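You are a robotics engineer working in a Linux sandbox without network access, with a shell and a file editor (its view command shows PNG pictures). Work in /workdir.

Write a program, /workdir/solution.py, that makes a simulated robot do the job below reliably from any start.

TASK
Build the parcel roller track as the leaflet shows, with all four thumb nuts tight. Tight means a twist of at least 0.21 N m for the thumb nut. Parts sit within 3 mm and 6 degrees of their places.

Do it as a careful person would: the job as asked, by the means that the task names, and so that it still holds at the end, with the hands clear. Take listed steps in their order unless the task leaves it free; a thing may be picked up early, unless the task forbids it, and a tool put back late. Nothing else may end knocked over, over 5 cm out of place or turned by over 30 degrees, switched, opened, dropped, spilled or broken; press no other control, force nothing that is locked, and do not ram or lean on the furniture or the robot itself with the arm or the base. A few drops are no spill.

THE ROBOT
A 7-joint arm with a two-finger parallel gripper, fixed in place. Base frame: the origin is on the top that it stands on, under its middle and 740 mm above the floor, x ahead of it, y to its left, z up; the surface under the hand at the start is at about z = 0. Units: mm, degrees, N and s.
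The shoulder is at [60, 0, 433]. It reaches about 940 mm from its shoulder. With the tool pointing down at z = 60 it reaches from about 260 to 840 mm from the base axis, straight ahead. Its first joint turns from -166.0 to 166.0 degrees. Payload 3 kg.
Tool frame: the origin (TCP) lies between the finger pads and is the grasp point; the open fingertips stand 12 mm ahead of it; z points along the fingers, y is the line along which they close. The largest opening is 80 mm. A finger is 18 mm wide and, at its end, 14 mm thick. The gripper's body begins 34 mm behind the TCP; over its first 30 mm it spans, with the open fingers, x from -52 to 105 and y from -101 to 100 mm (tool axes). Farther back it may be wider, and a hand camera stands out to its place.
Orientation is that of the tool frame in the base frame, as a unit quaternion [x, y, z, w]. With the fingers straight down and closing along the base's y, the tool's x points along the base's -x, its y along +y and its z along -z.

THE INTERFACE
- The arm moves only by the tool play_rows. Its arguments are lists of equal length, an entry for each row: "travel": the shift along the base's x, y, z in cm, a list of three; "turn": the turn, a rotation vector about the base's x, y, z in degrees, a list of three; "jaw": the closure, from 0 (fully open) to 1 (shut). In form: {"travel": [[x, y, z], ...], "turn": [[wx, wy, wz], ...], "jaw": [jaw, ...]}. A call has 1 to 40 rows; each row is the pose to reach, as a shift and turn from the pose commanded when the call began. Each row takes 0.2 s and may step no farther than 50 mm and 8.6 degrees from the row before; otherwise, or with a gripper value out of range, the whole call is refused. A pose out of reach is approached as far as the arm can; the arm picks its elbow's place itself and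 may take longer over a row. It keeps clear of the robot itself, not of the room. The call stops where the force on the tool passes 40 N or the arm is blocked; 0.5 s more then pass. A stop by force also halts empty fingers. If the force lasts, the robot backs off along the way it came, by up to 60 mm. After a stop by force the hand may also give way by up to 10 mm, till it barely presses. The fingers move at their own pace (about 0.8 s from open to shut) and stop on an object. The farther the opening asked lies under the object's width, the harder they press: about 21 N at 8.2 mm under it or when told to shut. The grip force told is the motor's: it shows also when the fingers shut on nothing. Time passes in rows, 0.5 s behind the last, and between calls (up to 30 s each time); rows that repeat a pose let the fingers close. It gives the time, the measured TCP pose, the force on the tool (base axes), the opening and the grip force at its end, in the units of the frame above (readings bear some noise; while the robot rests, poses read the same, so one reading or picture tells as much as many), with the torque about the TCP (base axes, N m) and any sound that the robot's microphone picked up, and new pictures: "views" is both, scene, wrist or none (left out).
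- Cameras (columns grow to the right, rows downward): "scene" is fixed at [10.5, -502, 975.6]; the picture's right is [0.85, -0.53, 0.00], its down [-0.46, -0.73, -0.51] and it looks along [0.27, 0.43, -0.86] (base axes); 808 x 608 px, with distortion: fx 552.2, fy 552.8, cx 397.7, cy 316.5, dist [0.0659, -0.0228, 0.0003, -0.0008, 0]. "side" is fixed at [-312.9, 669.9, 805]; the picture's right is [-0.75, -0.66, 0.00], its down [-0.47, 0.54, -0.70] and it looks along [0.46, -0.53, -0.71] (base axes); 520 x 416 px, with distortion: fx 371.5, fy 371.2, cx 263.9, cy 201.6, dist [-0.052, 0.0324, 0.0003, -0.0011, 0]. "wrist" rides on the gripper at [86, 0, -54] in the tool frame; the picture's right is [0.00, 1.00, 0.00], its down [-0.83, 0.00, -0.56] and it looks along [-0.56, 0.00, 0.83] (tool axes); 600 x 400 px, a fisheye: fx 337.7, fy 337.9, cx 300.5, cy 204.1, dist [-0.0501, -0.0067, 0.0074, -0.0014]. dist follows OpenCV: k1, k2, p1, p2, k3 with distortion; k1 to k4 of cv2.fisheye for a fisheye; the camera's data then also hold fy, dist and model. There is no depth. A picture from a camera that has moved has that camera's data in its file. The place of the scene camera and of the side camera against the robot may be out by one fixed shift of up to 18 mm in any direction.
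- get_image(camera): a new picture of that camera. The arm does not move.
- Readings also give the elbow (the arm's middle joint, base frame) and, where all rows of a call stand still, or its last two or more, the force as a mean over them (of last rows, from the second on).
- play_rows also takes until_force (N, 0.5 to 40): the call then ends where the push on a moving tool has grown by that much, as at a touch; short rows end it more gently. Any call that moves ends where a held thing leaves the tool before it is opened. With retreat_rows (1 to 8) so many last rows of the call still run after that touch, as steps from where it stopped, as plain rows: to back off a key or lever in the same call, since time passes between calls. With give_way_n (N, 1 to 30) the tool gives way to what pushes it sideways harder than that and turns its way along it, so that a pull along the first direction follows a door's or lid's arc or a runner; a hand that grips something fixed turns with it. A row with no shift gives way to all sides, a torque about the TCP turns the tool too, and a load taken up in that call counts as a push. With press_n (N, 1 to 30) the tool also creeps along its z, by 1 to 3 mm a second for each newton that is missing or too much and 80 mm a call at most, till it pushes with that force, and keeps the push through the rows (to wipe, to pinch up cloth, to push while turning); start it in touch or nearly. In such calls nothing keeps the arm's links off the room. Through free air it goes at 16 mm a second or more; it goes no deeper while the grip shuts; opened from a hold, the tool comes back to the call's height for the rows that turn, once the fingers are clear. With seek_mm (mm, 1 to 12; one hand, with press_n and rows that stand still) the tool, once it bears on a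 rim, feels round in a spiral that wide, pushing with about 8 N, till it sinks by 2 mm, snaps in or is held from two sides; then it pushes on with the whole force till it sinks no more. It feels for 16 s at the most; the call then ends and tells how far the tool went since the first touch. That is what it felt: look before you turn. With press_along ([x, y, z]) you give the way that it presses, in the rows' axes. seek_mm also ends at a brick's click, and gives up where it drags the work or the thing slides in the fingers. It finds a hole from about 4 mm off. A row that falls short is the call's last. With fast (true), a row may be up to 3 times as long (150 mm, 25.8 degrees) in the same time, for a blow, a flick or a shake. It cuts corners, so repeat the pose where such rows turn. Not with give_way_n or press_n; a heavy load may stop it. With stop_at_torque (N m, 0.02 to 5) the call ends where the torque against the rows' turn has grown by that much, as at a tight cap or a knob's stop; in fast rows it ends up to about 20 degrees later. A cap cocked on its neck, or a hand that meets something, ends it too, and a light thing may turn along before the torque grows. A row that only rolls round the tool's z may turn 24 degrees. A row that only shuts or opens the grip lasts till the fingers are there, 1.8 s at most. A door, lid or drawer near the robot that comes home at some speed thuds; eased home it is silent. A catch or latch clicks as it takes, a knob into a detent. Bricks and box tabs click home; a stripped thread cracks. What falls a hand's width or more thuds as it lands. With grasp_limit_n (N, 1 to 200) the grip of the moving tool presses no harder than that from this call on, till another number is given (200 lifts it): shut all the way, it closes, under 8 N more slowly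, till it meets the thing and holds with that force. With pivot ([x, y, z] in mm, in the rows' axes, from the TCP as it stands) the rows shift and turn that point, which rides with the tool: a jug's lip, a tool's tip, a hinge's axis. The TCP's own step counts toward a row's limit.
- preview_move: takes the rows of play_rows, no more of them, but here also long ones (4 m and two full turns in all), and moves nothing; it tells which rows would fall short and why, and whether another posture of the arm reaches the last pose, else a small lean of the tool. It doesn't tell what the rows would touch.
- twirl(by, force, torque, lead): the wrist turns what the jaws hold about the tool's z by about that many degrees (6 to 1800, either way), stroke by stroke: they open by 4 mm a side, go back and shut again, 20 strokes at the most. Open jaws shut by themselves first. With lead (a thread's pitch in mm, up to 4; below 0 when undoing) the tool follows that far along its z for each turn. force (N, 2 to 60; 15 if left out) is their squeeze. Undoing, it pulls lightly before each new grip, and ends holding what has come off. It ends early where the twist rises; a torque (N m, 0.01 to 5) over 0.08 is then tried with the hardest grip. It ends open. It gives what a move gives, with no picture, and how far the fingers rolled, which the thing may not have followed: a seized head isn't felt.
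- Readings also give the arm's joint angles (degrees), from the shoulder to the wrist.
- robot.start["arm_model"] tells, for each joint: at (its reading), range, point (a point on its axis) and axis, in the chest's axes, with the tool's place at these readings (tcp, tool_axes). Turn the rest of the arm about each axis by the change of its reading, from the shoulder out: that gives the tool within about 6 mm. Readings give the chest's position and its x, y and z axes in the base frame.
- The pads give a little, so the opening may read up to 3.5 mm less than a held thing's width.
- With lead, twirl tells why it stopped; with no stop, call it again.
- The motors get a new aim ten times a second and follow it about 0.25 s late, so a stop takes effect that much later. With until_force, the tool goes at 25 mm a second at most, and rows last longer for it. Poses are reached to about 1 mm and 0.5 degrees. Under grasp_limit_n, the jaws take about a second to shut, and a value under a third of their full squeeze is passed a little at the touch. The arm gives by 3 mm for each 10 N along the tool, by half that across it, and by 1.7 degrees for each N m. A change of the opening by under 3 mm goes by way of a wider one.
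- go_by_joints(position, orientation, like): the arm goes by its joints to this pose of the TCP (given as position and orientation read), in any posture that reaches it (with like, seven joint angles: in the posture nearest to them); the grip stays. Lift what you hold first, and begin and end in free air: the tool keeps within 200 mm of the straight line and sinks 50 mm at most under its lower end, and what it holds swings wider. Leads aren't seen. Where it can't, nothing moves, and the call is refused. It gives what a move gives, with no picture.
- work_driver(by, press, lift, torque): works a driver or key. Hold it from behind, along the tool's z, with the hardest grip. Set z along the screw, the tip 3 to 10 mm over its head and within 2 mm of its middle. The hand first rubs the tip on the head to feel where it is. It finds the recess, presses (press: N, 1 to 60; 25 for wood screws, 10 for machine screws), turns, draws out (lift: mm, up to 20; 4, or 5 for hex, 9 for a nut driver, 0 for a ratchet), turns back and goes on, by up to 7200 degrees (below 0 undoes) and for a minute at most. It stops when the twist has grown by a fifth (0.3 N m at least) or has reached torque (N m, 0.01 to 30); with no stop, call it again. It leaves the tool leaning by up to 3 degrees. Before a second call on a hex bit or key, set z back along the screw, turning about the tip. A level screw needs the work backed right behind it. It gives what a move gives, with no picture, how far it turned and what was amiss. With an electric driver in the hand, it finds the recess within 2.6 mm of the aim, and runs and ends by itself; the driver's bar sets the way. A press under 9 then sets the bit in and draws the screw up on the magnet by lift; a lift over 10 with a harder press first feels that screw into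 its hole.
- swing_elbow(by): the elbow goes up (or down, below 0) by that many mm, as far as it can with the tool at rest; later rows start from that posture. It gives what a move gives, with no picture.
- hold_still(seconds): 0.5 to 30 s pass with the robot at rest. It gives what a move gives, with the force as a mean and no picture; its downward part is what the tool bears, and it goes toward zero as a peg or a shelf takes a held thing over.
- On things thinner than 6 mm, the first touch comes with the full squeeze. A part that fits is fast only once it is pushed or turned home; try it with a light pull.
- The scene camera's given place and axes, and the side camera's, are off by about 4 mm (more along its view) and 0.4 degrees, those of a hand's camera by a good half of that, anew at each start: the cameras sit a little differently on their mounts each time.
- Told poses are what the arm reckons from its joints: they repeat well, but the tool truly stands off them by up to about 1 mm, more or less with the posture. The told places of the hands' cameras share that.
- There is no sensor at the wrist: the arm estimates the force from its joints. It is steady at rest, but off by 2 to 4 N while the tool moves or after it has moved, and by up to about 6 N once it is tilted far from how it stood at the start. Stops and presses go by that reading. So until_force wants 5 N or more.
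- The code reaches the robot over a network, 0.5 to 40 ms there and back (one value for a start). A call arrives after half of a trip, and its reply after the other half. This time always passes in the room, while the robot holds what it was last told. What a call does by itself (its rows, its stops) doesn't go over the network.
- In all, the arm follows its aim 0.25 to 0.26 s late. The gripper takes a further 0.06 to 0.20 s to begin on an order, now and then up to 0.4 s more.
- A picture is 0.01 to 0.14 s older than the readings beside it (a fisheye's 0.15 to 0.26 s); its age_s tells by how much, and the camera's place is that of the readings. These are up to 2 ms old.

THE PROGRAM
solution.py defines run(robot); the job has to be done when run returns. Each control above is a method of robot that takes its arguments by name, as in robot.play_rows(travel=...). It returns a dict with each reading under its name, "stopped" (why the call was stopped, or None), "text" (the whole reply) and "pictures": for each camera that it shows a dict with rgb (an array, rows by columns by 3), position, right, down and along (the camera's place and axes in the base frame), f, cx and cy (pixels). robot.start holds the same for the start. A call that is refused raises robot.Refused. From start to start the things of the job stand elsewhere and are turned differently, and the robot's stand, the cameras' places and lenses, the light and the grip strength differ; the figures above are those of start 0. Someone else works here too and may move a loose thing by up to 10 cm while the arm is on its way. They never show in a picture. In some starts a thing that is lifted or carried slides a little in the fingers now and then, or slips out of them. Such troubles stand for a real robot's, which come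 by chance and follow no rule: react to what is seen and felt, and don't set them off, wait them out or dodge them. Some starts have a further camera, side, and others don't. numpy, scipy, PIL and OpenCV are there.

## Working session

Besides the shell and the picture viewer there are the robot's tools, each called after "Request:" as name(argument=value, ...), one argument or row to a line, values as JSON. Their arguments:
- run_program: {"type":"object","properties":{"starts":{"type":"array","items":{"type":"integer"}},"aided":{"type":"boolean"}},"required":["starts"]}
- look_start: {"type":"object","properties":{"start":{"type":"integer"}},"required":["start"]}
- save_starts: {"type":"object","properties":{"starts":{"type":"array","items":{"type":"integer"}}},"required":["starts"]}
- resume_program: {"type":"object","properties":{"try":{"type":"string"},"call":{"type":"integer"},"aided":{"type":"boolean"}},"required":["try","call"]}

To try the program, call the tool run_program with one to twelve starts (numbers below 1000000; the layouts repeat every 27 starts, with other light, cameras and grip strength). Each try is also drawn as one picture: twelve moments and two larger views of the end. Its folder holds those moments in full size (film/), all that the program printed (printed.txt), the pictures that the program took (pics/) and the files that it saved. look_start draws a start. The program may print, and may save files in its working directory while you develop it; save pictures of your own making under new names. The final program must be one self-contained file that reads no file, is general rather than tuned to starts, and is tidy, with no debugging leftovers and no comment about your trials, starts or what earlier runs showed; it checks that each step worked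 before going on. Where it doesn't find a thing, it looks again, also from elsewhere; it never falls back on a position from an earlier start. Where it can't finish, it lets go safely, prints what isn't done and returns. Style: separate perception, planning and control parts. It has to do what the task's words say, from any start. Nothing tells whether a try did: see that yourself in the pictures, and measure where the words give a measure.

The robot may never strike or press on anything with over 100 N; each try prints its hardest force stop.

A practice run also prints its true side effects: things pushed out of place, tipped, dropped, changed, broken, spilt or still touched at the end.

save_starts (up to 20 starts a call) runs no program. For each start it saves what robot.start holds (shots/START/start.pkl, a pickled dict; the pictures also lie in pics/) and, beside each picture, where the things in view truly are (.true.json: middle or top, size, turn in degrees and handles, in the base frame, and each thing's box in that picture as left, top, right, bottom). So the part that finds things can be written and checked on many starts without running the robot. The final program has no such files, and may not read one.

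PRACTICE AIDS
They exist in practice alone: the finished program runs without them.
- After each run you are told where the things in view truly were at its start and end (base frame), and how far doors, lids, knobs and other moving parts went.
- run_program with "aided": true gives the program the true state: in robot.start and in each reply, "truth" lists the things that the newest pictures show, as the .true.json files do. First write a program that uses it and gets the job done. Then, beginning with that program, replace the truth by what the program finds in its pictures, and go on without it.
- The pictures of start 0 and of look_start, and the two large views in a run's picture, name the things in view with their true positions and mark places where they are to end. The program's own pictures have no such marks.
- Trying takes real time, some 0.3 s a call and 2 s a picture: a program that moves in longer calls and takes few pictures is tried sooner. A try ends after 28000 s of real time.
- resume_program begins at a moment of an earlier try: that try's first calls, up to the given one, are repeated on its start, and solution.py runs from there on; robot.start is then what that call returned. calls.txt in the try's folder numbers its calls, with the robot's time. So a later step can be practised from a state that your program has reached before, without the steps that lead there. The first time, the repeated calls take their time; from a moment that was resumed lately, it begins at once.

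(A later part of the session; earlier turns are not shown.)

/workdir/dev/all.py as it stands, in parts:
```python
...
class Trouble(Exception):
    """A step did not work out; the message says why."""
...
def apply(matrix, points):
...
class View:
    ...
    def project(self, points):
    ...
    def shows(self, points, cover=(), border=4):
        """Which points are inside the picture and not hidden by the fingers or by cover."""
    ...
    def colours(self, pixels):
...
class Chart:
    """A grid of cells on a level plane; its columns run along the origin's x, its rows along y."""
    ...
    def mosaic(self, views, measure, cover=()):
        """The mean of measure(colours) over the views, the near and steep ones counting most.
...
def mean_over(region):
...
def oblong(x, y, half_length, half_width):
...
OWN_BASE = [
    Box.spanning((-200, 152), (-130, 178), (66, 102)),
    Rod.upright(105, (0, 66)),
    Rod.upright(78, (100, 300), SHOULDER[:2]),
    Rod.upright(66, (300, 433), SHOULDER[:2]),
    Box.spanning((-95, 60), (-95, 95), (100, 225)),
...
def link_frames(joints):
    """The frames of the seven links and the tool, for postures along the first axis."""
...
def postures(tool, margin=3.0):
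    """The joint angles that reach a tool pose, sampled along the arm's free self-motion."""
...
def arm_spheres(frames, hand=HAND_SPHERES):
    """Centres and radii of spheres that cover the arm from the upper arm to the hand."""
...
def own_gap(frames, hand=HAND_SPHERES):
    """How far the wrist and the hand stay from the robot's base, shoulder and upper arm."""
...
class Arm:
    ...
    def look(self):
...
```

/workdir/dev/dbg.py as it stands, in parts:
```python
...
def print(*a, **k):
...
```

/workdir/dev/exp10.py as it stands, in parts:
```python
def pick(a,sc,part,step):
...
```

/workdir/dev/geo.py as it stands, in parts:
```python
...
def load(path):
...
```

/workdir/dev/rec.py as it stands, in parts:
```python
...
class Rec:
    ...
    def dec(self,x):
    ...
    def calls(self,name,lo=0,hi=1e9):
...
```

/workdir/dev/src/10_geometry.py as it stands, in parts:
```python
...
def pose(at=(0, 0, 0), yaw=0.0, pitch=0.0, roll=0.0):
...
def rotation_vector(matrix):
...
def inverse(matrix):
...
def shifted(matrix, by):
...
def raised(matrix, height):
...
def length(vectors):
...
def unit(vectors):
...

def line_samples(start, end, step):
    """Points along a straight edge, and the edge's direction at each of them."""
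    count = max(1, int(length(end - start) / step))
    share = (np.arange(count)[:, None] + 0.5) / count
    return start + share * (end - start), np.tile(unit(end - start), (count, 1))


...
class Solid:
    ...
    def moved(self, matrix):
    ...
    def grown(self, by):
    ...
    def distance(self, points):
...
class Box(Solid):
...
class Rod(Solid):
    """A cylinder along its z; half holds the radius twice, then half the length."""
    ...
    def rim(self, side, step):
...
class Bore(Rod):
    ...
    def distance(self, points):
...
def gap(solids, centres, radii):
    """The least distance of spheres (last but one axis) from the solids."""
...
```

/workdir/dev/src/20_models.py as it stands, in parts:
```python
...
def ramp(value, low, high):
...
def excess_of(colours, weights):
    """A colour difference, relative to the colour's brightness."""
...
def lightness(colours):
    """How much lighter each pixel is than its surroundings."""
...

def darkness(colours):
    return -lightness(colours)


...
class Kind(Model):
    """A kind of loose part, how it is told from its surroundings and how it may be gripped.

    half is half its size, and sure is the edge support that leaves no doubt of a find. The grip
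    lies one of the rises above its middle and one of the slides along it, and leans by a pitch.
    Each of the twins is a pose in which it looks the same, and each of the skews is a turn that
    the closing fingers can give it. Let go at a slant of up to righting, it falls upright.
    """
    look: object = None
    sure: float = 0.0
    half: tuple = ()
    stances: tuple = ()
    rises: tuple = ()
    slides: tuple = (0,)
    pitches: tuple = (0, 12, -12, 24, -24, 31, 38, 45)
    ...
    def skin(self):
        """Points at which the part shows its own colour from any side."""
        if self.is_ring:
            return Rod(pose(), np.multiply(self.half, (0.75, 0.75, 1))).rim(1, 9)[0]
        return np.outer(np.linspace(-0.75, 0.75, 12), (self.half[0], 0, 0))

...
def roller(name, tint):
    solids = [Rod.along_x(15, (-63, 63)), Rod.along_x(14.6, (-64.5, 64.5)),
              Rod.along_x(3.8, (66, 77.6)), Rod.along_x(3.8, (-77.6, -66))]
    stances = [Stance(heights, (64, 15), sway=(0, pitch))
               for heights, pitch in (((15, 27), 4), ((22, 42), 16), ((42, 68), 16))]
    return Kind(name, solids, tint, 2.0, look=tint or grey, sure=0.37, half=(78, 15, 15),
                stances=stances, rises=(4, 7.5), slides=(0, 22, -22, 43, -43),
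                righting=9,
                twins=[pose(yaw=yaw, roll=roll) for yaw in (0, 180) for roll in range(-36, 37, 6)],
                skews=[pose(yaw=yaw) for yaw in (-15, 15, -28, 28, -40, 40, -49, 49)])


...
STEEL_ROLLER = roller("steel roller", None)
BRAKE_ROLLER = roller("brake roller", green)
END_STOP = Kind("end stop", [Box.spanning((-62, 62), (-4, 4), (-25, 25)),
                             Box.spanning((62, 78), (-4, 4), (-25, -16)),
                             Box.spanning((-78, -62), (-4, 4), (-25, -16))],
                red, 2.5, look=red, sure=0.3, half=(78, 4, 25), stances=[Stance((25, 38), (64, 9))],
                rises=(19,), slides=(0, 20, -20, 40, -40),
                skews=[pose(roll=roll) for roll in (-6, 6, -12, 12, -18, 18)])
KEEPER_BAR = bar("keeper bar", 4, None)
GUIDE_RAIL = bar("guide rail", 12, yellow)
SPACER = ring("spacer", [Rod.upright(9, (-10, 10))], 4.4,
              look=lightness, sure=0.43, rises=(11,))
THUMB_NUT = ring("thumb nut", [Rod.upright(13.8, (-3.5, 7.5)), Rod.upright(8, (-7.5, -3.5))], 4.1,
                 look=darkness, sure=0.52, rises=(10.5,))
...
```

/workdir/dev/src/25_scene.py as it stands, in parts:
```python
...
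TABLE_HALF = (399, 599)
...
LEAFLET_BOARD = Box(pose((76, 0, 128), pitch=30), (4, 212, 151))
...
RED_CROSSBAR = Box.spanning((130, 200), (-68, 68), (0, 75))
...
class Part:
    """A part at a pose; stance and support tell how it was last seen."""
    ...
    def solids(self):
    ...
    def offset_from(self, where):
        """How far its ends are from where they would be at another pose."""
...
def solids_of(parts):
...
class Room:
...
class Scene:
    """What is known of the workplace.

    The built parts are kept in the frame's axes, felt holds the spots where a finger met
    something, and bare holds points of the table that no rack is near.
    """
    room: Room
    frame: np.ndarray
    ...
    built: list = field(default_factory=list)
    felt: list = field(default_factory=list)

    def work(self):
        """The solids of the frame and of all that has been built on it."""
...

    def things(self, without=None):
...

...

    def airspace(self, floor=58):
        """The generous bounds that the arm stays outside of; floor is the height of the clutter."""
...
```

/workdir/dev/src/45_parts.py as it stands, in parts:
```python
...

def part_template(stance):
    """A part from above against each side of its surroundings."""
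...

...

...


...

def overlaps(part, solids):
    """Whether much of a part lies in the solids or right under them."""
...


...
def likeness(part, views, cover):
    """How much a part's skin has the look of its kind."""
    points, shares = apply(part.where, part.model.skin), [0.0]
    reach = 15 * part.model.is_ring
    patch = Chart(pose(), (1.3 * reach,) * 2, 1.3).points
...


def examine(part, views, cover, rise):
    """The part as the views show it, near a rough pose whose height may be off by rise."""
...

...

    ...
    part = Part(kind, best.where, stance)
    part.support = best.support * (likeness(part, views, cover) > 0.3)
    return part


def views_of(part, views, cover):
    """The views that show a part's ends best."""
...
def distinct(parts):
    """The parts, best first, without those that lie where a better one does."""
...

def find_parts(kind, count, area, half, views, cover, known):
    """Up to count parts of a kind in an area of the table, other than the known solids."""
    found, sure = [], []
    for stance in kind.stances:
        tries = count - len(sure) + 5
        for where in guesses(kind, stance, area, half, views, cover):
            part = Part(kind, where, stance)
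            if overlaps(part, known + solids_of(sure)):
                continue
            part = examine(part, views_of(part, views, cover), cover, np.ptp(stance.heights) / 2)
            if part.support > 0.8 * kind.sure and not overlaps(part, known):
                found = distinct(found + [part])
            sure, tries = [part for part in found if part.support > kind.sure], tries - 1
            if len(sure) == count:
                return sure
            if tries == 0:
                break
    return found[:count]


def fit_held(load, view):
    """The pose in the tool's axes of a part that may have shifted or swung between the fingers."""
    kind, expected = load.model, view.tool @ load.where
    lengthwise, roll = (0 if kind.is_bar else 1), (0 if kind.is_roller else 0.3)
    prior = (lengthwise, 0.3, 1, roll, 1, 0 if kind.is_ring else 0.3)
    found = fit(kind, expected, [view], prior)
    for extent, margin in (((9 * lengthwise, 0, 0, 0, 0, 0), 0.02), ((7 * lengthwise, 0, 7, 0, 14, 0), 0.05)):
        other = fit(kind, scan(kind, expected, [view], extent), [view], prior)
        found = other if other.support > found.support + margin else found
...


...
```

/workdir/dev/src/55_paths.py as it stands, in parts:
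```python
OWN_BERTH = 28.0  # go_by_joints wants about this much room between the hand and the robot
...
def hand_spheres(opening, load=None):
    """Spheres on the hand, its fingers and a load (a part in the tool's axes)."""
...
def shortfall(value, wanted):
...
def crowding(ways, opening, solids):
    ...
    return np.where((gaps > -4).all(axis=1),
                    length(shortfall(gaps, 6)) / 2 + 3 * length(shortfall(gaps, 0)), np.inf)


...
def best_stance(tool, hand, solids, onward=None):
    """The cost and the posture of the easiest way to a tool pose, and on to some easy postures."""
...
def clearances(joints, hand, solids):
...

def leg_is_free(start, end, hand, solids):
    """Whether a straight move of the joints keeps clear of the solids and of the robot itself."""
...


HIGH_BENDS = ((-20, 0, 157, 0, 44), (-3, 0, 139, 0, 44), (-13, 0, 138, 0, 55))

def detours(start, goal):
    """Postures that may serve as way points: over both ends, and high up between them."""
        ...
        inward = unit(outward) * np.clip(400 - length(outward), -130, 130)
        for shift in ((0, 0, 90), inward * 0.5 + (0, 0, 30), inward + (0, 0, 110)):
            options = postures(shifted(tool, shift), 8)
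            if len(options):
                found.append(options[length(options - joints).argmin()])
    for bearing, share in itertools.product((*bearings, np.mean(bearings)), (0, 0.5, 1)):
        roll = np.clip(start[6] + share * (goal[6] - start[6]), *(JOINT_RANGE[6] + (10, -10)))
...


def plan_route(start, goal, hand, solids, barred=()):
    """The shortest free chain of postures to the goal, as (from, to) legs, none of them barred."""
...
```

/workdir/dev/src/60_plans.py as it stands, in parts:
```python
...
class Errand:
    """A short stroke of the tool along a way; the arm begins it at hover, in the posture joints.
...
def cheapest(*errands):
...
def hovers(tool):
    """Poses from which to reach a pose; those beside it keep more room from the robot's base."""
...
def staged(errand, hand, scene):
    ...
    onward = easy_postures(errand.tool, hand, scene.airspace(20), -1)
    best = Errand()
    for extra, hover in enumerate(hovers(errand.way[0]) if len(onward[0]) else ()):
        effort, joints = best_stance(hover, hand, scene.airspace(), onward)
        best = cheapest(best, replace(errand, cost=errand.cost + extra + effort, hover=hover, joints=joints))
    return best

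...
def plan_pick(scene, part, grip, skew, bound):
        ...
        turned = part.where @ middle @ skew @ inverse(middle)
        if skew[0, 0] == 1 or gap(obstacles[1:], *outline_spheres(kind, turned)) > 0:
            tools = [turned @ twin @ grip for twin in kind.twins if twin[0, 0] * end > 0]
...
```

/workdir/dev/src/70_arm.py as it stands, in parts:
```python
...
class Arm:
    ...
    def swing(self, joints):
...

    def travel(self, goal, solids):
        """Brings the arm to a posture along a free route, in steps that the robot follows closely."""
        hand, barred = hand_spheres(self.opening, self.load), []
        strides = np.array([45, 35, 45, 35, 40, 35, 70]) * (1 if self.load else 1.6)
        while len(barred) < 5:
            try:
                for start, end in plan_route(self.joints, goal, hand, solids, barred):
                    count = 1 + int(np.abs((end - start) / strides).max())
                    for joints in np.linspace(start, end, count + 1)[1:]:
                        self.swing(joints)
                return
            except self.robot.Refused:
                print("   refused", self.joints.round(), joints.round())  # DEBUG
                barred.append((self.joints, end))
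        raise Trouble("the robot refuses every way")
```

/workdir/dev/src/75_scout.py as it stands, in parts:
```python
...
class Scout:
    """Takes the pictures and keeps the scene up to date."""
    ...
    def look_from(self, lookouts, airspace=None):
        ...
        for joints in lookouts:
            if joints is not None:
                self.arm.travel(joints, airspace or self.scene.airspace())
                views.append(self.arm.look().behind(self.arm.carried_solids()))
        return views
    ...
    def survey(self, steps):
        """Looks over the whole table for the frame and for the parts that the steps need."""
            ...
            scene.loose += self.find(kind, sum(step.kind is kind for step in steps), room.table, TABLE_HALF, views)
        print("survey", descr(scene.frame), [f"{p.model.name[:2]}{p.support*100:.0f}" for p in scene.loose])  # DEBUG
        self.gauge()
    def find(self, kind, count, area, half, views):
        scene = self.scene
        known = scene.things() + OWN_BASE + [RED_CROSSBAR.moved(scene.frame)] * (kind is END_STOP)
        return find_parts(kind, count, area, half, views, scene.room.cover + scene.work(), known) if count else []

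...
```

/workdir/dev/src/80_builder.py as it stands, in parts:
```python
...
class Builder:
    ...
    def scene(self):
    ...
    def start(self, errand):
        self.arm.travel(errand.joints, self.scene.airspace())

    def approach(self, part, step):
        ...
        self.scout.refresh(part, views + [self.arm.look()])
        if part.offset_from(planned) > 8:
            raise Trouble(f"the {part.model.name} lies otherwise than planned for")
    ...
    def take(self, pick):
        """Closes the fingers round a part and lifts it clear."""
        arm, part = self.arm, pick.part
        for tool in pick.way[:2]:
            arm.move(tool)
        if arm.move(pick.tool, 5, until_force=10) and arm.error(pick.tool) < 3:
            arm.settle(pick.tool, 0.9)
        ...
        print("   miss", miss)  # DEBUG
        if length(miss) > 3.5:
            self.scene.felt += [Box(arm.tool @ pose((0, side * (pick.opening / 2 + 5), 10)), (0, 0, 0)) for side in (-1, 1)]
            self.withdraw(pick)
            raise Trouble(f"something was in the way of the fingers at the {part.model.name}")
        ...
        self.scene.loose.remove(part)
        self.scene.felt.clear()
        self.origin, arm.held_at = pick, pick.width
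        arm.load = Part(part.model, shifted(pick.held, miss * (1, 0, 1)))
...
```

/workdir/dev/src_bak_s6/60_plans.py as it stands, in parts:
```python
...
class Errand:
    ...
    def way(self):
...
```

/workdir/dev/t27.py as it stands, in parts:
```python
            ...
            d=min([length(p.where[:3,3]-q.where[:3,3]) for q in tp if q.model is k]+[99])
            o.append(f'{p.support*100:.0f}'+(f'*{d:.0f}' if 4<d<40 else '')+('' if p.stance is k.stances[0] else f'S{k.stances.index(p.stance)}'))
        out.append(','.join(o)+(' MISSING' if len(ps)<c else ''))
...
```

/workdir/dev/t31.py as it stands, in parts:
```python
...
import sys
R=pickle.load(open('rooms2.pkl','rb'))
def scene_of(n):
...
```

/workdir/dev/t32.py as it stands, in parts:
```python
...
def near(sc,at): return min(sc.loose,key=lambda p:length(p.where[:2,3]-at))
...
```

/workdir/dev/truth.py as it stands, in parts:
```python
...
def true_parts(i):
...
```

View /workdir/v/a.png

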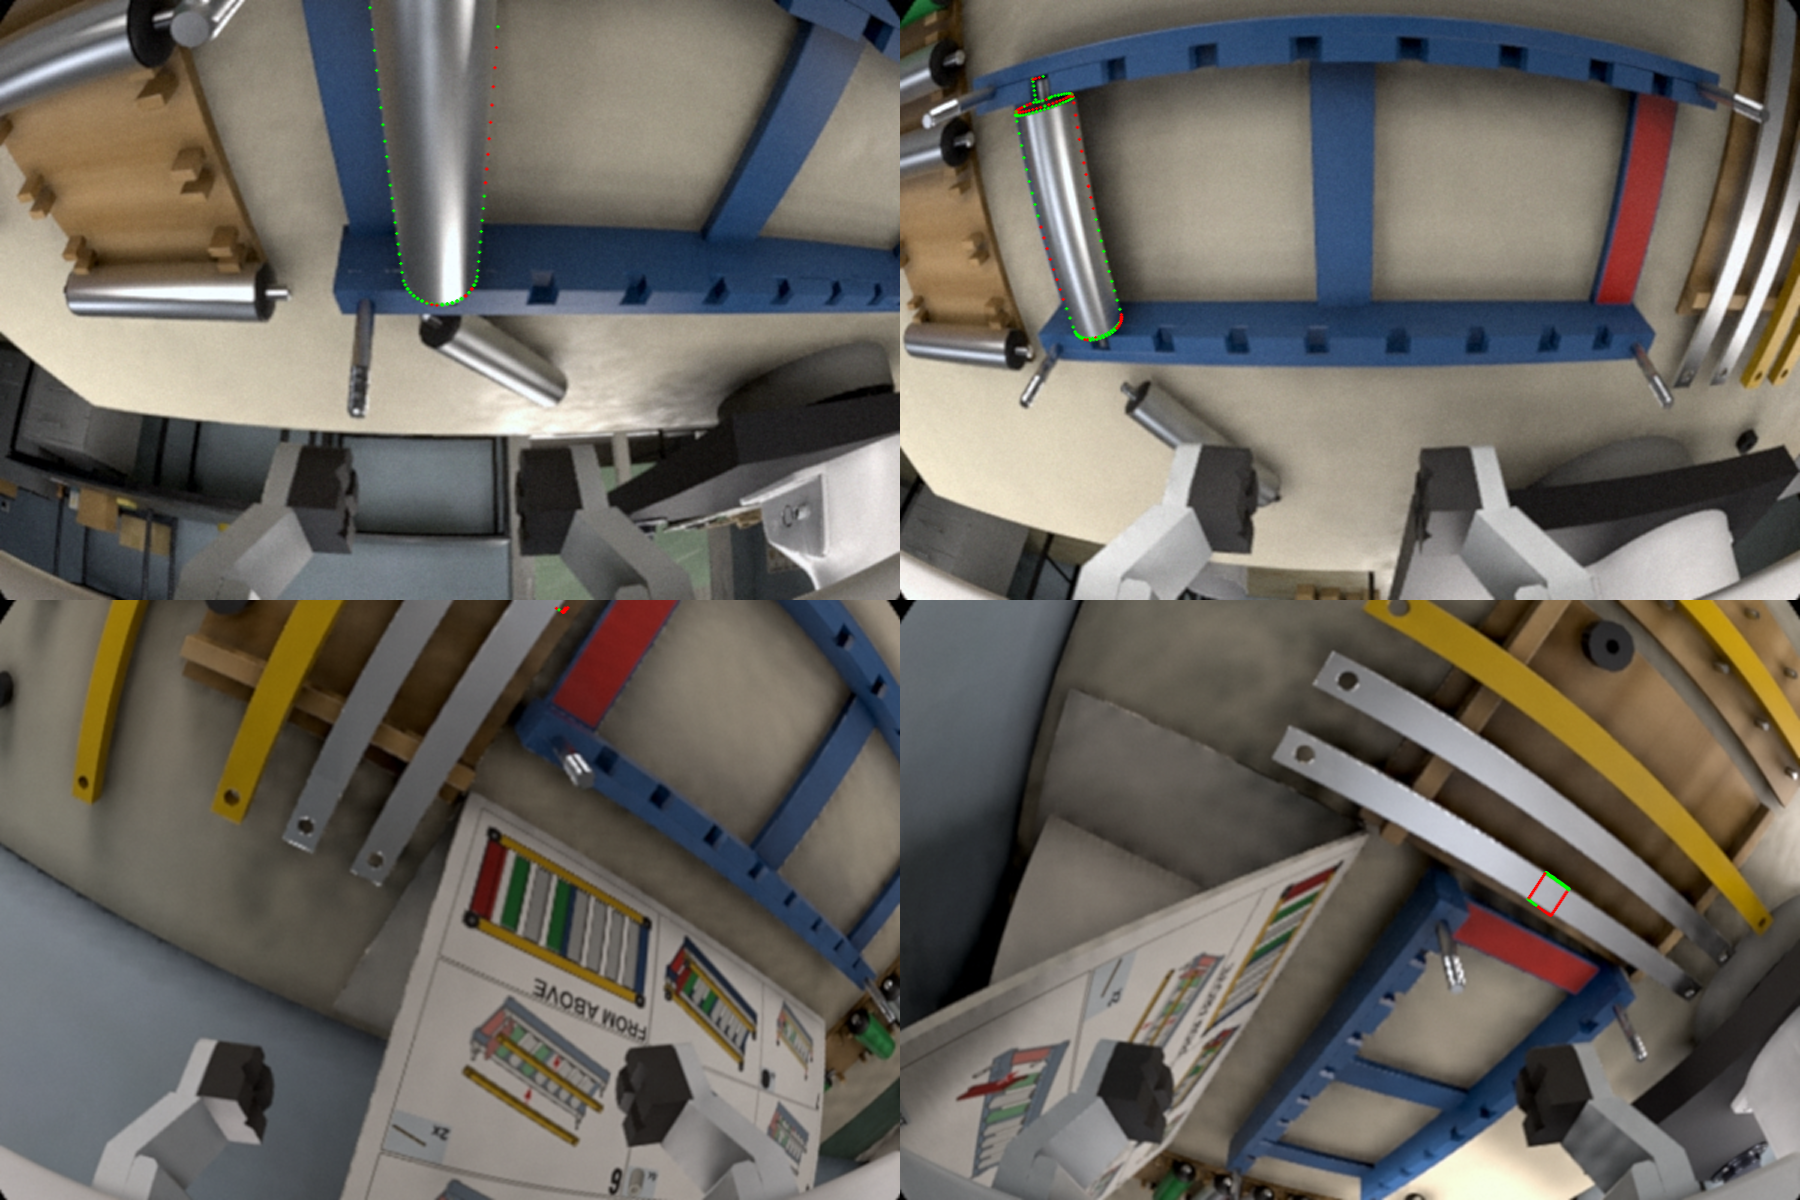

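```bash
cd /workdir/dev; cat > ed.py <<'E'
def sub(f,a,b):
    s=open('src/'+f).read(); assert s.count(a)==1,(f,s.count(a),a); open('src/'+f,'w').write(s.replace(a,b))
def between(f,a,b,new):
    s=open('src/'+f).read(); i=s.index(a); j=s.index(b,i) if b else len(s); open('src/'+f,'w').write(s[:i]+new+s[j:])
E
python3 - <<'E'
from ed import *
# routes
between('55_paths.py','def leg_is_free','HIGH_BENDS','''def leg_is_free(start, end, hand, solids, berth):
    """Whether a straight move of the joints keeps clear of the solids and of the robot itself."""
    count = 3 + int(np.abs(end - start)[:4].max() / 2 + np.abs(end - start)[4:].max() / 6)
    return all(gaps.min() > min(wanted, gaps[0], gaps[-1]) - 2 for wanted, gaps in zip(
        (berth, OWN_BERTH), clearances(np.linspace(start, end, count), hand, solids)))


def nearest_postures(tools, joints):
    """For each of the tool poses that can be reached, the posture most like a given one."""
    options = [postures(tool, 6) for tool in tools]
    return [found[length(found - joints).argmin()] for found in options if len(found)]


def way_out(joints, hand, solids):
    """Postures that lead step by step from a tight place into the open."""
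    chain, shifts = [joints], 45 * unit(np.array(list(itertools.product((-1, 0, 1), (-1, 0, 1), (0, 1)))))
    for _ in range(6):
        tool = link_frames(chain[-1])[-1][0]
        options = np.array(chain[-1:] + nearest_postures([shifted(tool, shift) for shift in shifts], chain[-1]))
        frames = link_frames(options)
        gaps = [gap([solid], *arm_spheres(frames, hand)) for solid in solids] + [own_gap(frames, hand)]
        chain.append(options[(np.exp(-np.array(gaps) / 30).sum(axis=0) + length(options - chain[-1]) / 600).argmin()])
    return chain[1:]


''')
sub('55_paths.py','''        for shift in ((0, 0, 90), inward * 0.5 + (0, 0, 30), inward + (0, 0, 110)):
            options = postures(shifted(tool, shift), 8)
            if len(options):
                found.append(options[length(options - joints).argmin()])
''','''        found += nearest_postures([shifted(tool, shift) for shift in (
            (0, 0, 90), inward * 0.5 + (0, 0, 30), inward + (0, 0, 110))], joints)
''')
between('55_paths.py','def plan_route',None,'''def shortest_route(nodes, hand, solids, barred, berth):
    """The shortest free chain of postures from the first node to the second, as (from, to) legs."""
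    room, own = clearances(np.array(nodes), hand, solids)
    usable = {1, *np.flatnonzero((room > berth) & (own > OWN_BERTH))}
    weights = np.array([1.5, 1.5, 1, 1, 0.5, 0.5, 0.3])
    queue, reached = [(0.0, 0.0, (0,))], set()
    while queue:
        _, spent, chain = heapq.heappop(queue)
        last, leg = chain[-1], [nodes[index] for index in chain[-2:]]
        if last in reached or (last and (any(np.allclose(other, leg, atol=8) for other in barred)
                                         or not leg_is_free(*leg, hand, solids, berth))):
            continue
        if last == 1:
            return [(nodes[first], nodes[second]) for first, second in zip(chain, chain[1:])]
        reached.add(last)
        for index in usable - reached:
            cost = spent + 15 + length((nodes[index] - nodes[last]) * weights)
            heapq.heappush(queue, (cost + length((nodes[1] - nodes[index]) * weights), cost,
                                   chain + (index,)))
    return []


def plan_route(start, goal, hand, solids, barred=()):
    """The legs of a free route that has none of the barred ones; there may be none."""
    route = shortest_route([start, goal] + detours(start, goal), hand, solids, barred, 28)
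    if route:
        return route
    out, back = way_out(start, hand, solids), way_out(goal, hand, solids)
    nodes = [start, goal] + out + back + detours(out[-1], back[-1])
    return shortest_route(nodes, hand, solids, barred, 28) or shortest_route(nodes, hand, solids, barred, 14)


''')
between('70_arm.py','    def travel',None,'''    def travel(self, goal, solids):
        """Brings the arm to a posture along a free route, and tells whether there was one."""
        hand, barred = hand_spheres(self.opening, self.load), []
        strides = np.array([45, 35, 45, 35, 40, 35, 70]) * (1 if self.load else 1.6)
        while len(barred) < 5:
            route = plan_route(self.joints, goal, hand, solids, barred)
            try:
                for start, end in route:
                    count = 1 + int(np.abs((end - start) / strides).max())
                    for joints in np.linspace(start, end, count + 1)[1:]:
                        self.swing(joints)
                return bool(route)
            except self.robot.Refused:
                print("   refused", self.joints.round(), joints.round())  # DEBUG
                barred.append((self.joints, end))
        return False


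''')
sub('75_scout.py','''            if joints is not None:
                self.arm.travel(joints, airspace or self.scene.airspace())
''','''            if joints is not None and self.arm.travel(joints, airspace or self.scene.airspace()):
''')
sub('80_builder.py','''        self.arm.travel(errand.joints, self.scene.airspace())
''','''        if not self.arm.travel(errand.joints, self.scene.airspace()):
            self.scene.failed.append(errand.tool)
            raise Trouble("there is no free way for the arm")
''')
sub('25_scene.py','''    The built parts are kept in the frame's axes, felt holds the spots where a finger met
    something, and bare holds points of the table that no rack is near.
''','''    The built parts are kept in the frame's axes, and bare holds points of the table that no rack
    is near. felt holds spots where a finger met something, failed the tool poses that went wrong.
''')
sub('25_scene.py','''    felt: list = field(default_factory=list)
''','''    felt: list = field(default_factory=list)
    failed: list = field(default_factory=list)
''')
sub('60_plans.py','''    best = Errand()
    for extra, hover in enumerate(hovers(errand.way[0]) if len(onward[0]) else ()):
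        effort, joints = best_stance(hover, hand, scene.airspace(), onward)
        best = cheapest(best, replace(errand, cost=errand.cost + extra + effort, hover=hover, joints=joints))
''','''    best, cost = Errand(), errand.cost + 12 * sum(are_close(errand.tool, tool, 12, 9) for tool in scene.failed)
    for extra, hover in enumerate(hovers(errand.way[0]) if len(onward[0]) else ()):
        effort, joints = best_stance(hover, hand, scene.airspace(), onward)
        best = cheapest(best, replace(errand, cost=cost + extra + effort, hover=hover, joints=joints))
''')
sub('10_geometry.py','''def line_samples''','''def are_close(first, second, shift, turn):
    return bool(length(first[:3, 3] - second[:3, 3]) < shift
                and length(rotation_vector(first @ inverse(second))) < turn)


def line_samples''')
# grips
sub('55_paths.py','3 * length(shortfall(gaps, 0))','5 * length(shortfall(gaps, 0))')
sub('20_models.py','skews=[pose(yaw=yaw) for yaw in (-15, 15, -28, 28, -40, 40, -49, 49)])','''skews=[pose((0, -5, 0)), pose((0, 5, 0))]
                + [pose(yaw=yaw) for yaw in (-15, 15, -28, 28, -40, 40, -49, 49)])''')
sub('20_models.py','is a turn that\n    the closing fingers can give it','is a move that\n    the closing fingers can give it')
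sub('60_plans.py','if skew[0, 0] == 1 or gap(','if not kind.is_roller or np.allclose(turned, part.where) or gap(')
sub('80_builder.py','''        if length(miss) > 3.5:
            self.scene.felt += [Box(arm.tool @ pose((0, side * (pick.opening / 2 + 5), 10)), (0, 0, 0)) for side in (-1, 1)]
''','''        if length(miss[:2]) > 2.5 or miss[2] > 4.2:
            self.scene.felt += [Box(arm.tool @ pose((0, side * (pick.opening / 2 + 5), 10)), (0, 0, 0)) for side in (-1, 1)]
''')
sub('80_builder.py','''        self.scene.felt.clear()
''','''        self.scene.felt, self.scene.failed = [], []
''')
sub('80_builder.py','''        arm, part = self.arm, pick.part
        for tool in pick.way[:2]:
''','''        arm, part = self.arm, pick.part
        self.scene.failed.append(pick.tool)
        for tool in pick.way[:2]:
''')
sub('80_builder.py','if part.offset_from(planned) > 8:','if part.offset_from(planned) > 8 or not are_close(part.where, planned, 8, 6):')
# rings
sub('20_models.py','''def darkness(colours):''','''def whiteness(colours):
    return lightness(colours) - ramp(excess_of(colours, (1, 0, -1)), 0.28, 0.42)


def darkness(colours):''')
sub('20_models.py','look=lightness','look=whiteness')
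sub('20_models.py','''            return Rod(pose(), np.multiply(self.half, (0.75, 0.75, 1))).rim(1, 9)[0]''','''            return Rod(pose(), np.multiply(self.half, 0.7)).rim(0.4, 9)[0]''')
between('45_parts.py','def part_template','def overlaps','''def part_template(kind, stance):
    """A part from above against each side of its surroundings."""
    half_length, half_width = stance.outline

    def round_template(x, y, yaw):
        radius, sector = np.hypot(x, y), np.round(np.arctan2(y, x) / np.pi * 3) % 6
        body = mean_over((radius > 5 * stance.is_round) & (radius < np.mean(stance.outline)))
        bore = 0.3 * stance.is_round * (body - mean_over(radius < 3.5))
        around = np.abs(radius - half_width - 6) < 3.5
        return [body + bore - mean_over(around & (sector == index)) for index in range(6)]

    def oblong_template(x, y, yaw):
        ends = oblong(np.abs(x) - half_length - 7, y, 5, half_width)
        return [mean_over(oblong(x - end * half_length / 2, y, half_length / 2, half_width))
                - 0.85 * mean_over(oblong(x - end * half_length / 2, y - side * (half_width + 6), half_length / 2, 4))
                - 0.15 * mean_over(ends) for end in (-1, 1) for side in (-1, 1)]

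    return round_template if kind.is_ring else oblong_template


def weakest(scores):
    return 0.85 * np.min(scores, axis=0) + 0.15 * np.mean(scores, axis=0)


def guesses(kind, stance, area, half, views, cover):
    """The places in an area that look most like a part from above, the likeliest first."""
    reach = np.hypot(*stance.outline) + 14
    chart = Chart(raised(area, np.mean(stance.heights) + kind.half[2] / 2), half, np.clip(reach / 35, 1.5, 3.5))
    layer, seen = chart.mosaic(views, kind.look, cover)
    if not seen.any():
        return []
    layer = layer[tuple(ndimage.distance_transform_edt(~seen, return_distances=False, return_indices=True))]
    yaws = [0] if kind.is_ring else np.arange(0, 180, 400 / reach)
    matches = chart.matches(layer, part_template(kind, stance), reach, yaws, 150, 12, weakest)
    return [raised(where, -kind.half[2] / 2) for score, where in matches if score > 0.12]


''')
between('45_parts.py','def find_parts','def fit_held','''def find_parts(kind, count, area, half, views, cover, known):
    """Up to count parts of a kind in an area of the table, other than the known solids."""
    def best_reading(where, stance):
        turns = (0, 45, 90, 135) if kind.is_ring and not stance.is_round else (0,)
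        parts = [Part(kind, where @ pose(yaw=turn) @ stance.turn, stance) for turn in turns]
        hiding = cover + [solid for solid in known[len(cover):] if solid.distance(where[:3, 3]) < kind.half[0] + 30]
        chosen = views_of(parts[0], views, hiding)
        return max((examine(part, chosen, hiding, np.ptp(stance.heights) / 2) for part in parts),
                   key=lambda part: part.support)

    found, sure = [], []
    for stance in kind.stances:
        tries = count - len(sure) + 5
        for where in guesses(kind, stance, area, half, views, cover):
            if overlaps(Part(kind, where), known + solids_of(sure)):
                continue
            part = best_reading(where, stance)
            if part.support > 0.8 * kind.sure and not overlaps(part, known):
                found = distinct(found + [part])
            sure, tries = [part for part in found if part.support > kind.sure], tries - 1
            if len(sure) == count:
                return sure
            if tries == 0:
                break
    return found[:count]


'''.replace('known[len(cover):]','known'))
sub('75_scout.py','''        known = scene.things() + OWN_BASE + [RED_CROSSBAR.moved(scene.frame)] * (kind is END_STOP)
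''','''        known = (scene.things() + OWN_BASE + [LEAFLET_BOARD.grown(6).moved(scene.room.leaflet)]
                 + [RED_CROSSBAR.moved(scene.frame)] * (kind is END_STOP))
''')
E
cat > t27b.py <<'E'
from rec import *
import sys
R=pickle.load(open('rooms2.pkl','rb'))
STOCK={GUIDE_RAIL:2,KEEPER_BAR:2,BRAKE_ROLLER:2,STEEL_ROLLER:5,END_STOP:1,THUMB_NUT:4,SPACER:4}
for arg in sys.argv[1:]:
    if arg.isdigit():
        n=int(arg); _,vs=survey(n); sc=Scene(Room(*R[n][:2]),R[n][2])
    else:
        r=Rec(arg); n=int(arg.split('start')[1]); vs=next(r.calls('find_parts'))[1][4]; s=r.dec(r.states[min(k for k in r.states if k)])[0]; sc=Scene(s.room,s.frame)
    tp=true_parts(n%27); t=time.time(); out=[]; S=Scout(None); S.scene=sc
    for k,c in STOCK.items():
        ps=S.find(k,c,sc.room.table,TABLE_HALF,vs); sc.loose+=ps; o=[]
        for p in ps:
            d=min([length(p.where[:3,3]-q.where[:3,3]) for q in tp if q.model is k]+[99])
            o.append(f'{p.support*100:.0f}'+(f'*{d:.0f}' if 4<d<40 else '?' if d>=40 and not k.is_ring else '')+('' if p.stance is k.stances[0] else f'S{k.stances.index(p.stance)}'))
        out.append(','.join(o)+(' MISSING' if len(ps)<c else ''))
    print(arg,' | '.join(out),round(time.time()-t),flush=True)
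E
export OMP_NUM_THREADS=1; python3 t27b.py 036_start23 77 78 60 54 55 56 57 58 59 61 62 63 64 > o1 2>&1 & python3 t27b.py 036_start24 65 66 67 68 69 70 71 72 73 74 75 76 79 80 > o2 2>&1; wait; cat o1 o2
```

```text
036_start23 55,48 | 69,62 | 42*4,41 | 55,54,53,50,48 | 42*4 | 64,64,62,61 | 58S1,51S2,47S2,46S4 39
77 65,57 | 75,73 | 51,44 | 64,61,59,54,45*8 | 47 | 70,68,68,63 | 67*4,60,60S1,48S1 22
78 71,62 | 65,64 | 48,43 | 55,55,54,51,50 | 43 | 68,67,67,57S2 | 69,66S3,60,37S3 52
60 60,54*7 | 60*9,58*9 | 51*4,41 | 56,54,52,51,51 | 48 | 71,70,70,69 | 59,59,58,51S1 22
54 58,55 | 65,64 | 42,42 | 48,47,46,45,39 | 39 | 70,68,66,66 | 62,53S1,39S4 MISSING 40
55 68,66 | 65,63 | 43,42 | 57,54,54,51,49*6 | 51 | 74,72,70,68 | 52S1,45S3,44S3,40S3 35
56 52,51 | 54,50 | 50*5,49 | 48,48,44,44,44*5 | 45*5 | 65,61,61,58 | 63,35S4 MISSING 39
57 58,55 | 61,58 | 56,49 | 56,54,53,52,51 | 40 | 73,72,71,70 | 66S3,59S1,42S1 MISSING 40
58 61,56 | 68,64 | 49,40 | 52,51,51,44,42 | 49 | 68,67,67,66 | 65,55,54S1 MISSING 37
59 64,59 | 76,73 | 53,53 | 57,57,55,53,51 | 42 | 75,73,72,67 | 60,60S2,55S1,40*11S3 37
61 59,51 | 63,59 | 45,44 | 56,54,53,53,48 | 48 | 71,70,66,66 | 65,60,60S2,52S1 26
62 64,56 | 64,64 | 43,43 | 58,56,56,51,46 | 42 | 71,69,66,61 | 60,51S2,43S4,40S2 44
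63 59,59 | 63,59 | 51,46 | 51,50,48,47,46 | 45 | 70,69,68,66 | 56,50S1,37S4,37S2 43
64 62,57 | 59,57 | 50,43 | 55,52,49,48,47 | 44 | 68,64,64,61 | 64S3,61,59,43S4 38
036_start24 70,64 | 65,64 | 53,49 | 59,57,57,56,48 | 50 | 75,73,69,55S1 | 68,68,60,57 22
65 55,52 | 61,59 | 47,46 | 49,46,45,43,39*9 | 36 | 63,62,61,57 | 60S3,60,52S1 MISSING 40
66 65,64 | 65,65 | 53,52 | 56,50,50,49,45*5 | 47 | 72,71,70,69 | 61,53S1 MISSING 42
67 71,64 | 69,68 | 58,54 | 62,62,60,60,53 | 47 | 75,75,72,71 | 61,58*21S3,54S1,45S2 30
68 63,52 | 66,52*16 | 45,43 | 43,43,42,41*8,40*5 | 38 | 62,60,57,56 | 60S2,57,54,50S1 26
69 68,62 | 66,65 | 48*6,45 | 56,55,54,52,52 | 51 | 72,71,69,67 | 62,59S1,37S2 MISSING 39
70 61,59 | 67,64 | 51,46 | 55,55,54,53,53 | 43 | 68,68,64,64 | 61S3,55,54S1,39S4 38
71 51,49 | 64,59 | 43,42 | 45,44,44,43*4,43 | 37 | 63,62,60,58 | 56S1,53S2,47S1,43*7S3 32
72 70,57 | 68,67 | 54,48 | 57,55,55,55,53 | 49 | 73,71,69,69 | 66S3,60S1 MISSING 41
73 55,50 | 59,57 | 46,44 | 48,45,44,44,39*8 | 36 | 62,60,60,60 |  MISSING 45
74 64,55 | 57,55 | 49,47*6 | 58,56*4,55,52,48 | 44*5 | 66,65,64,64 | 54,42*14S3 MISSING 42
75 59,59 | 64,63 | 53,50 | 57,56,55,51,51 | 45 | 73,73,59,58 | 64,59,45S1,42S3 41
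76 51,50 | 60,55 | 44,41 | 47,46,46,45*5,40 | 39 | 59,58,57,55 | 53S1,51*4,35S1 MISSING 44
79 64,52 | 60,60 | 44,41 | 54,52,52,51*4,47 | 46 | 68,67,66,64 | 68S3,65S3,63,44S4 36
80 54S1,53 | 60,58 | 49,44 | 48,48,48,47,40 | 38 | 68,67,66,59 | 52,46S2,43*13S3,38S4 51
```

```bash
cd /workdir/dev; cat > t48.py <<'E'
from rec import *
import sys
R=pickle.load(open('rooms2.pkl','rb'))
def skinlike(p,vs,cover,pts,look):
    patch=Chart(pose(),(19.5,19.5),1.3).points; P=apply(p.where,pts)
    return np.array([look(v.colours(v.project(q+patch)))[15,15] for v in vs for q in P[v.shows(P,cover)]])
for n in map(int,sys.argv[1:]):
    _,vs=survey(n); room=Room(*R[n][:2]); o=[]
    for nm,w,si,s in pickle.load(open(f'inv{n}.pkl','rb')):
        if nm!='spacer': continue
        p=Part(SPACER,w,SPACER.stances[si]); V=views_of(p,vs,room.cover)
        top=Rod(pose(),(6.75,6.75,10)).rim(1,9)[0]; mid=Rod(pose(),(6.3,6.3,10)).rim(.4,9)[0]
        a,b,c=skinlike(p,V,room.cover,top,lightness),skinlike(p,V,room.cover,top,whiteness),skinlike(p,V,room.cover,mid,whiteness)
        o.append(f'S{si} {a.mean():.2f} {b.mean():.2f} {c.mean():.2f} {np.percentile(c,70):.2f}')
    print(n,' | '.join(o))
E
OMP_NUM_THREADS=1 python3 t48.py 54 56 66 72 73 77
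```

```text
54 S0 0.89 0.89 0.58 0.79 | S0 0.58 0.58 0.37 0.60 | S0 0.55 0.55 0.36 0.58 | S0 0.37 0.37 0.07 0.48
56 S0 0.88 0.88 0.59 0.92 | S0 0.76 0.76 0.30 0.64 | S0 0.41 0.41 0.08 0.53 | S0 0.35 0.35 0.13 0.46
66 S0 0.74 0.74 0.54 0.81 | S0 0.63 0.63 -0.04 0.53 | S0 0.65 0.65 0.28 0.66 | S0 0.53 0.53 -0.04 0.39
72 S0 0.82 0.82 0.61 0.79 | S0 0.70 0.70 0.26 0.66 | S0 0.61 0.61 0.22 0.56 | S0 0.65 0.65 0.23 0.60
73 S0 0.44 0.44 0.19 0.44 | S0 0.61 0.61 0.24 0.60 | S0 0.46 0.46 0.19 0.47 | S0 0.34 0.34 0.13 0.50
77 S0 0.70 0.70 0.48 0.79 | S1 0.87 0.87 0.45 0.94 | S1 0.66 0.66 0.14 0.66 | S2 0.69 0.69 0.92 1.33
```

```bash
cd /workdir/dev; python3 - <<'E'
from ed import *
sub('20_models.py','np.multiply(self.half, 0.7)).rim(0.4, 9)[0]','np.multiply(self.half, (0.75, 0.75, 1))).rim(1, 9)[0]')
sub('45_parts.py','''    points, shares = apply(part.where, part.model.skin), [0.0]
''','''    points, shares = apply(part.where, part.model.skin * (1, 1, abs(part.where[2, 2]))), [0.0]
''')
sub('45_parts.py','(likeness(part, views, cover) > 0.3)','(likeness(part, views, cover) > 0.22)')
E
export OMP_NUM_THREADS=1; python3 t27b.py 036_start23 77 78 60 54 55 56 57 58 59 61 62 63 64 > o1 2>&1 & python3 t27b.py 036_start24 65 66 67 68 69 70 71 72 73 74 75 76 79 80 > o2 2>&1; wait; cat o1 o2 | awk -F'|' '{split($1,a," "); print a[1],"|",$6,"|",$7}'
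```

```text
036_start23 |  64,64,62,61  |  58S1,54S1,49S1,47S2 26
77 |  70,68,68,63  |  67*4,60S1,60S1,58S1 24
78 |  68S1,68,67S1,57S2  |  69,65,60,60 32
60 |  71,70,70,69  |  59,59,58,56 20
54 |  70,68,66,66  |  62,53,51,46 20
55 |  74,72,70,68  |  68,62,59,57 20
56 |  65,61,61,58  |  63,51,49,46 20
57 |  73,72,71,70  |  66,59,59,55 20
58 |  68,67,67,66  |  65,55,55,51 20
59 |  75,73,72,67  |  62,60,54,54 20
61 |  71,70,66,66  |  65,60,55,54 20
62 |  71,69,66,61  |  60,57,56,53 20
63 |  70,69,68,66  |  59,56,56,54 20
64 |  68,64,64,61  |  63,61,59,54 20
036_start24 |  75,73,69,55S1  |  68,68,60,57 21
65 |  63,62,61,57  |  60,59,48,46 20
66 |  72,71,70,69  |  61,57,54,50 21
67 |  75,75,72,71  |  61,61,60,56 20
68 |  62,60,57,56  |  57,54,50S1,46S1 24
69 |  72,71,69,67  |  62,58,58,58 20
70 |  68,68,64,64  |  60,55,54,53 19
71 |  63,62,60,58  |  54,51,48,46 20
72 |  73,71,69,69  |  66,58,53,53 20
73 |  62,60,60,60  |  51,49,45,43 21
74 |  66,65,64,64  |  56,54,52,52 20
75 |  73,73,59,58  |  64,59,58,53 21
76 |  59,58,57,55  |  51*4,48,47,47 20
79 |  68,67,66,64  |  67,64,63,54 20
80 |  68,67,66,59  |  53,52,52,52 23
```

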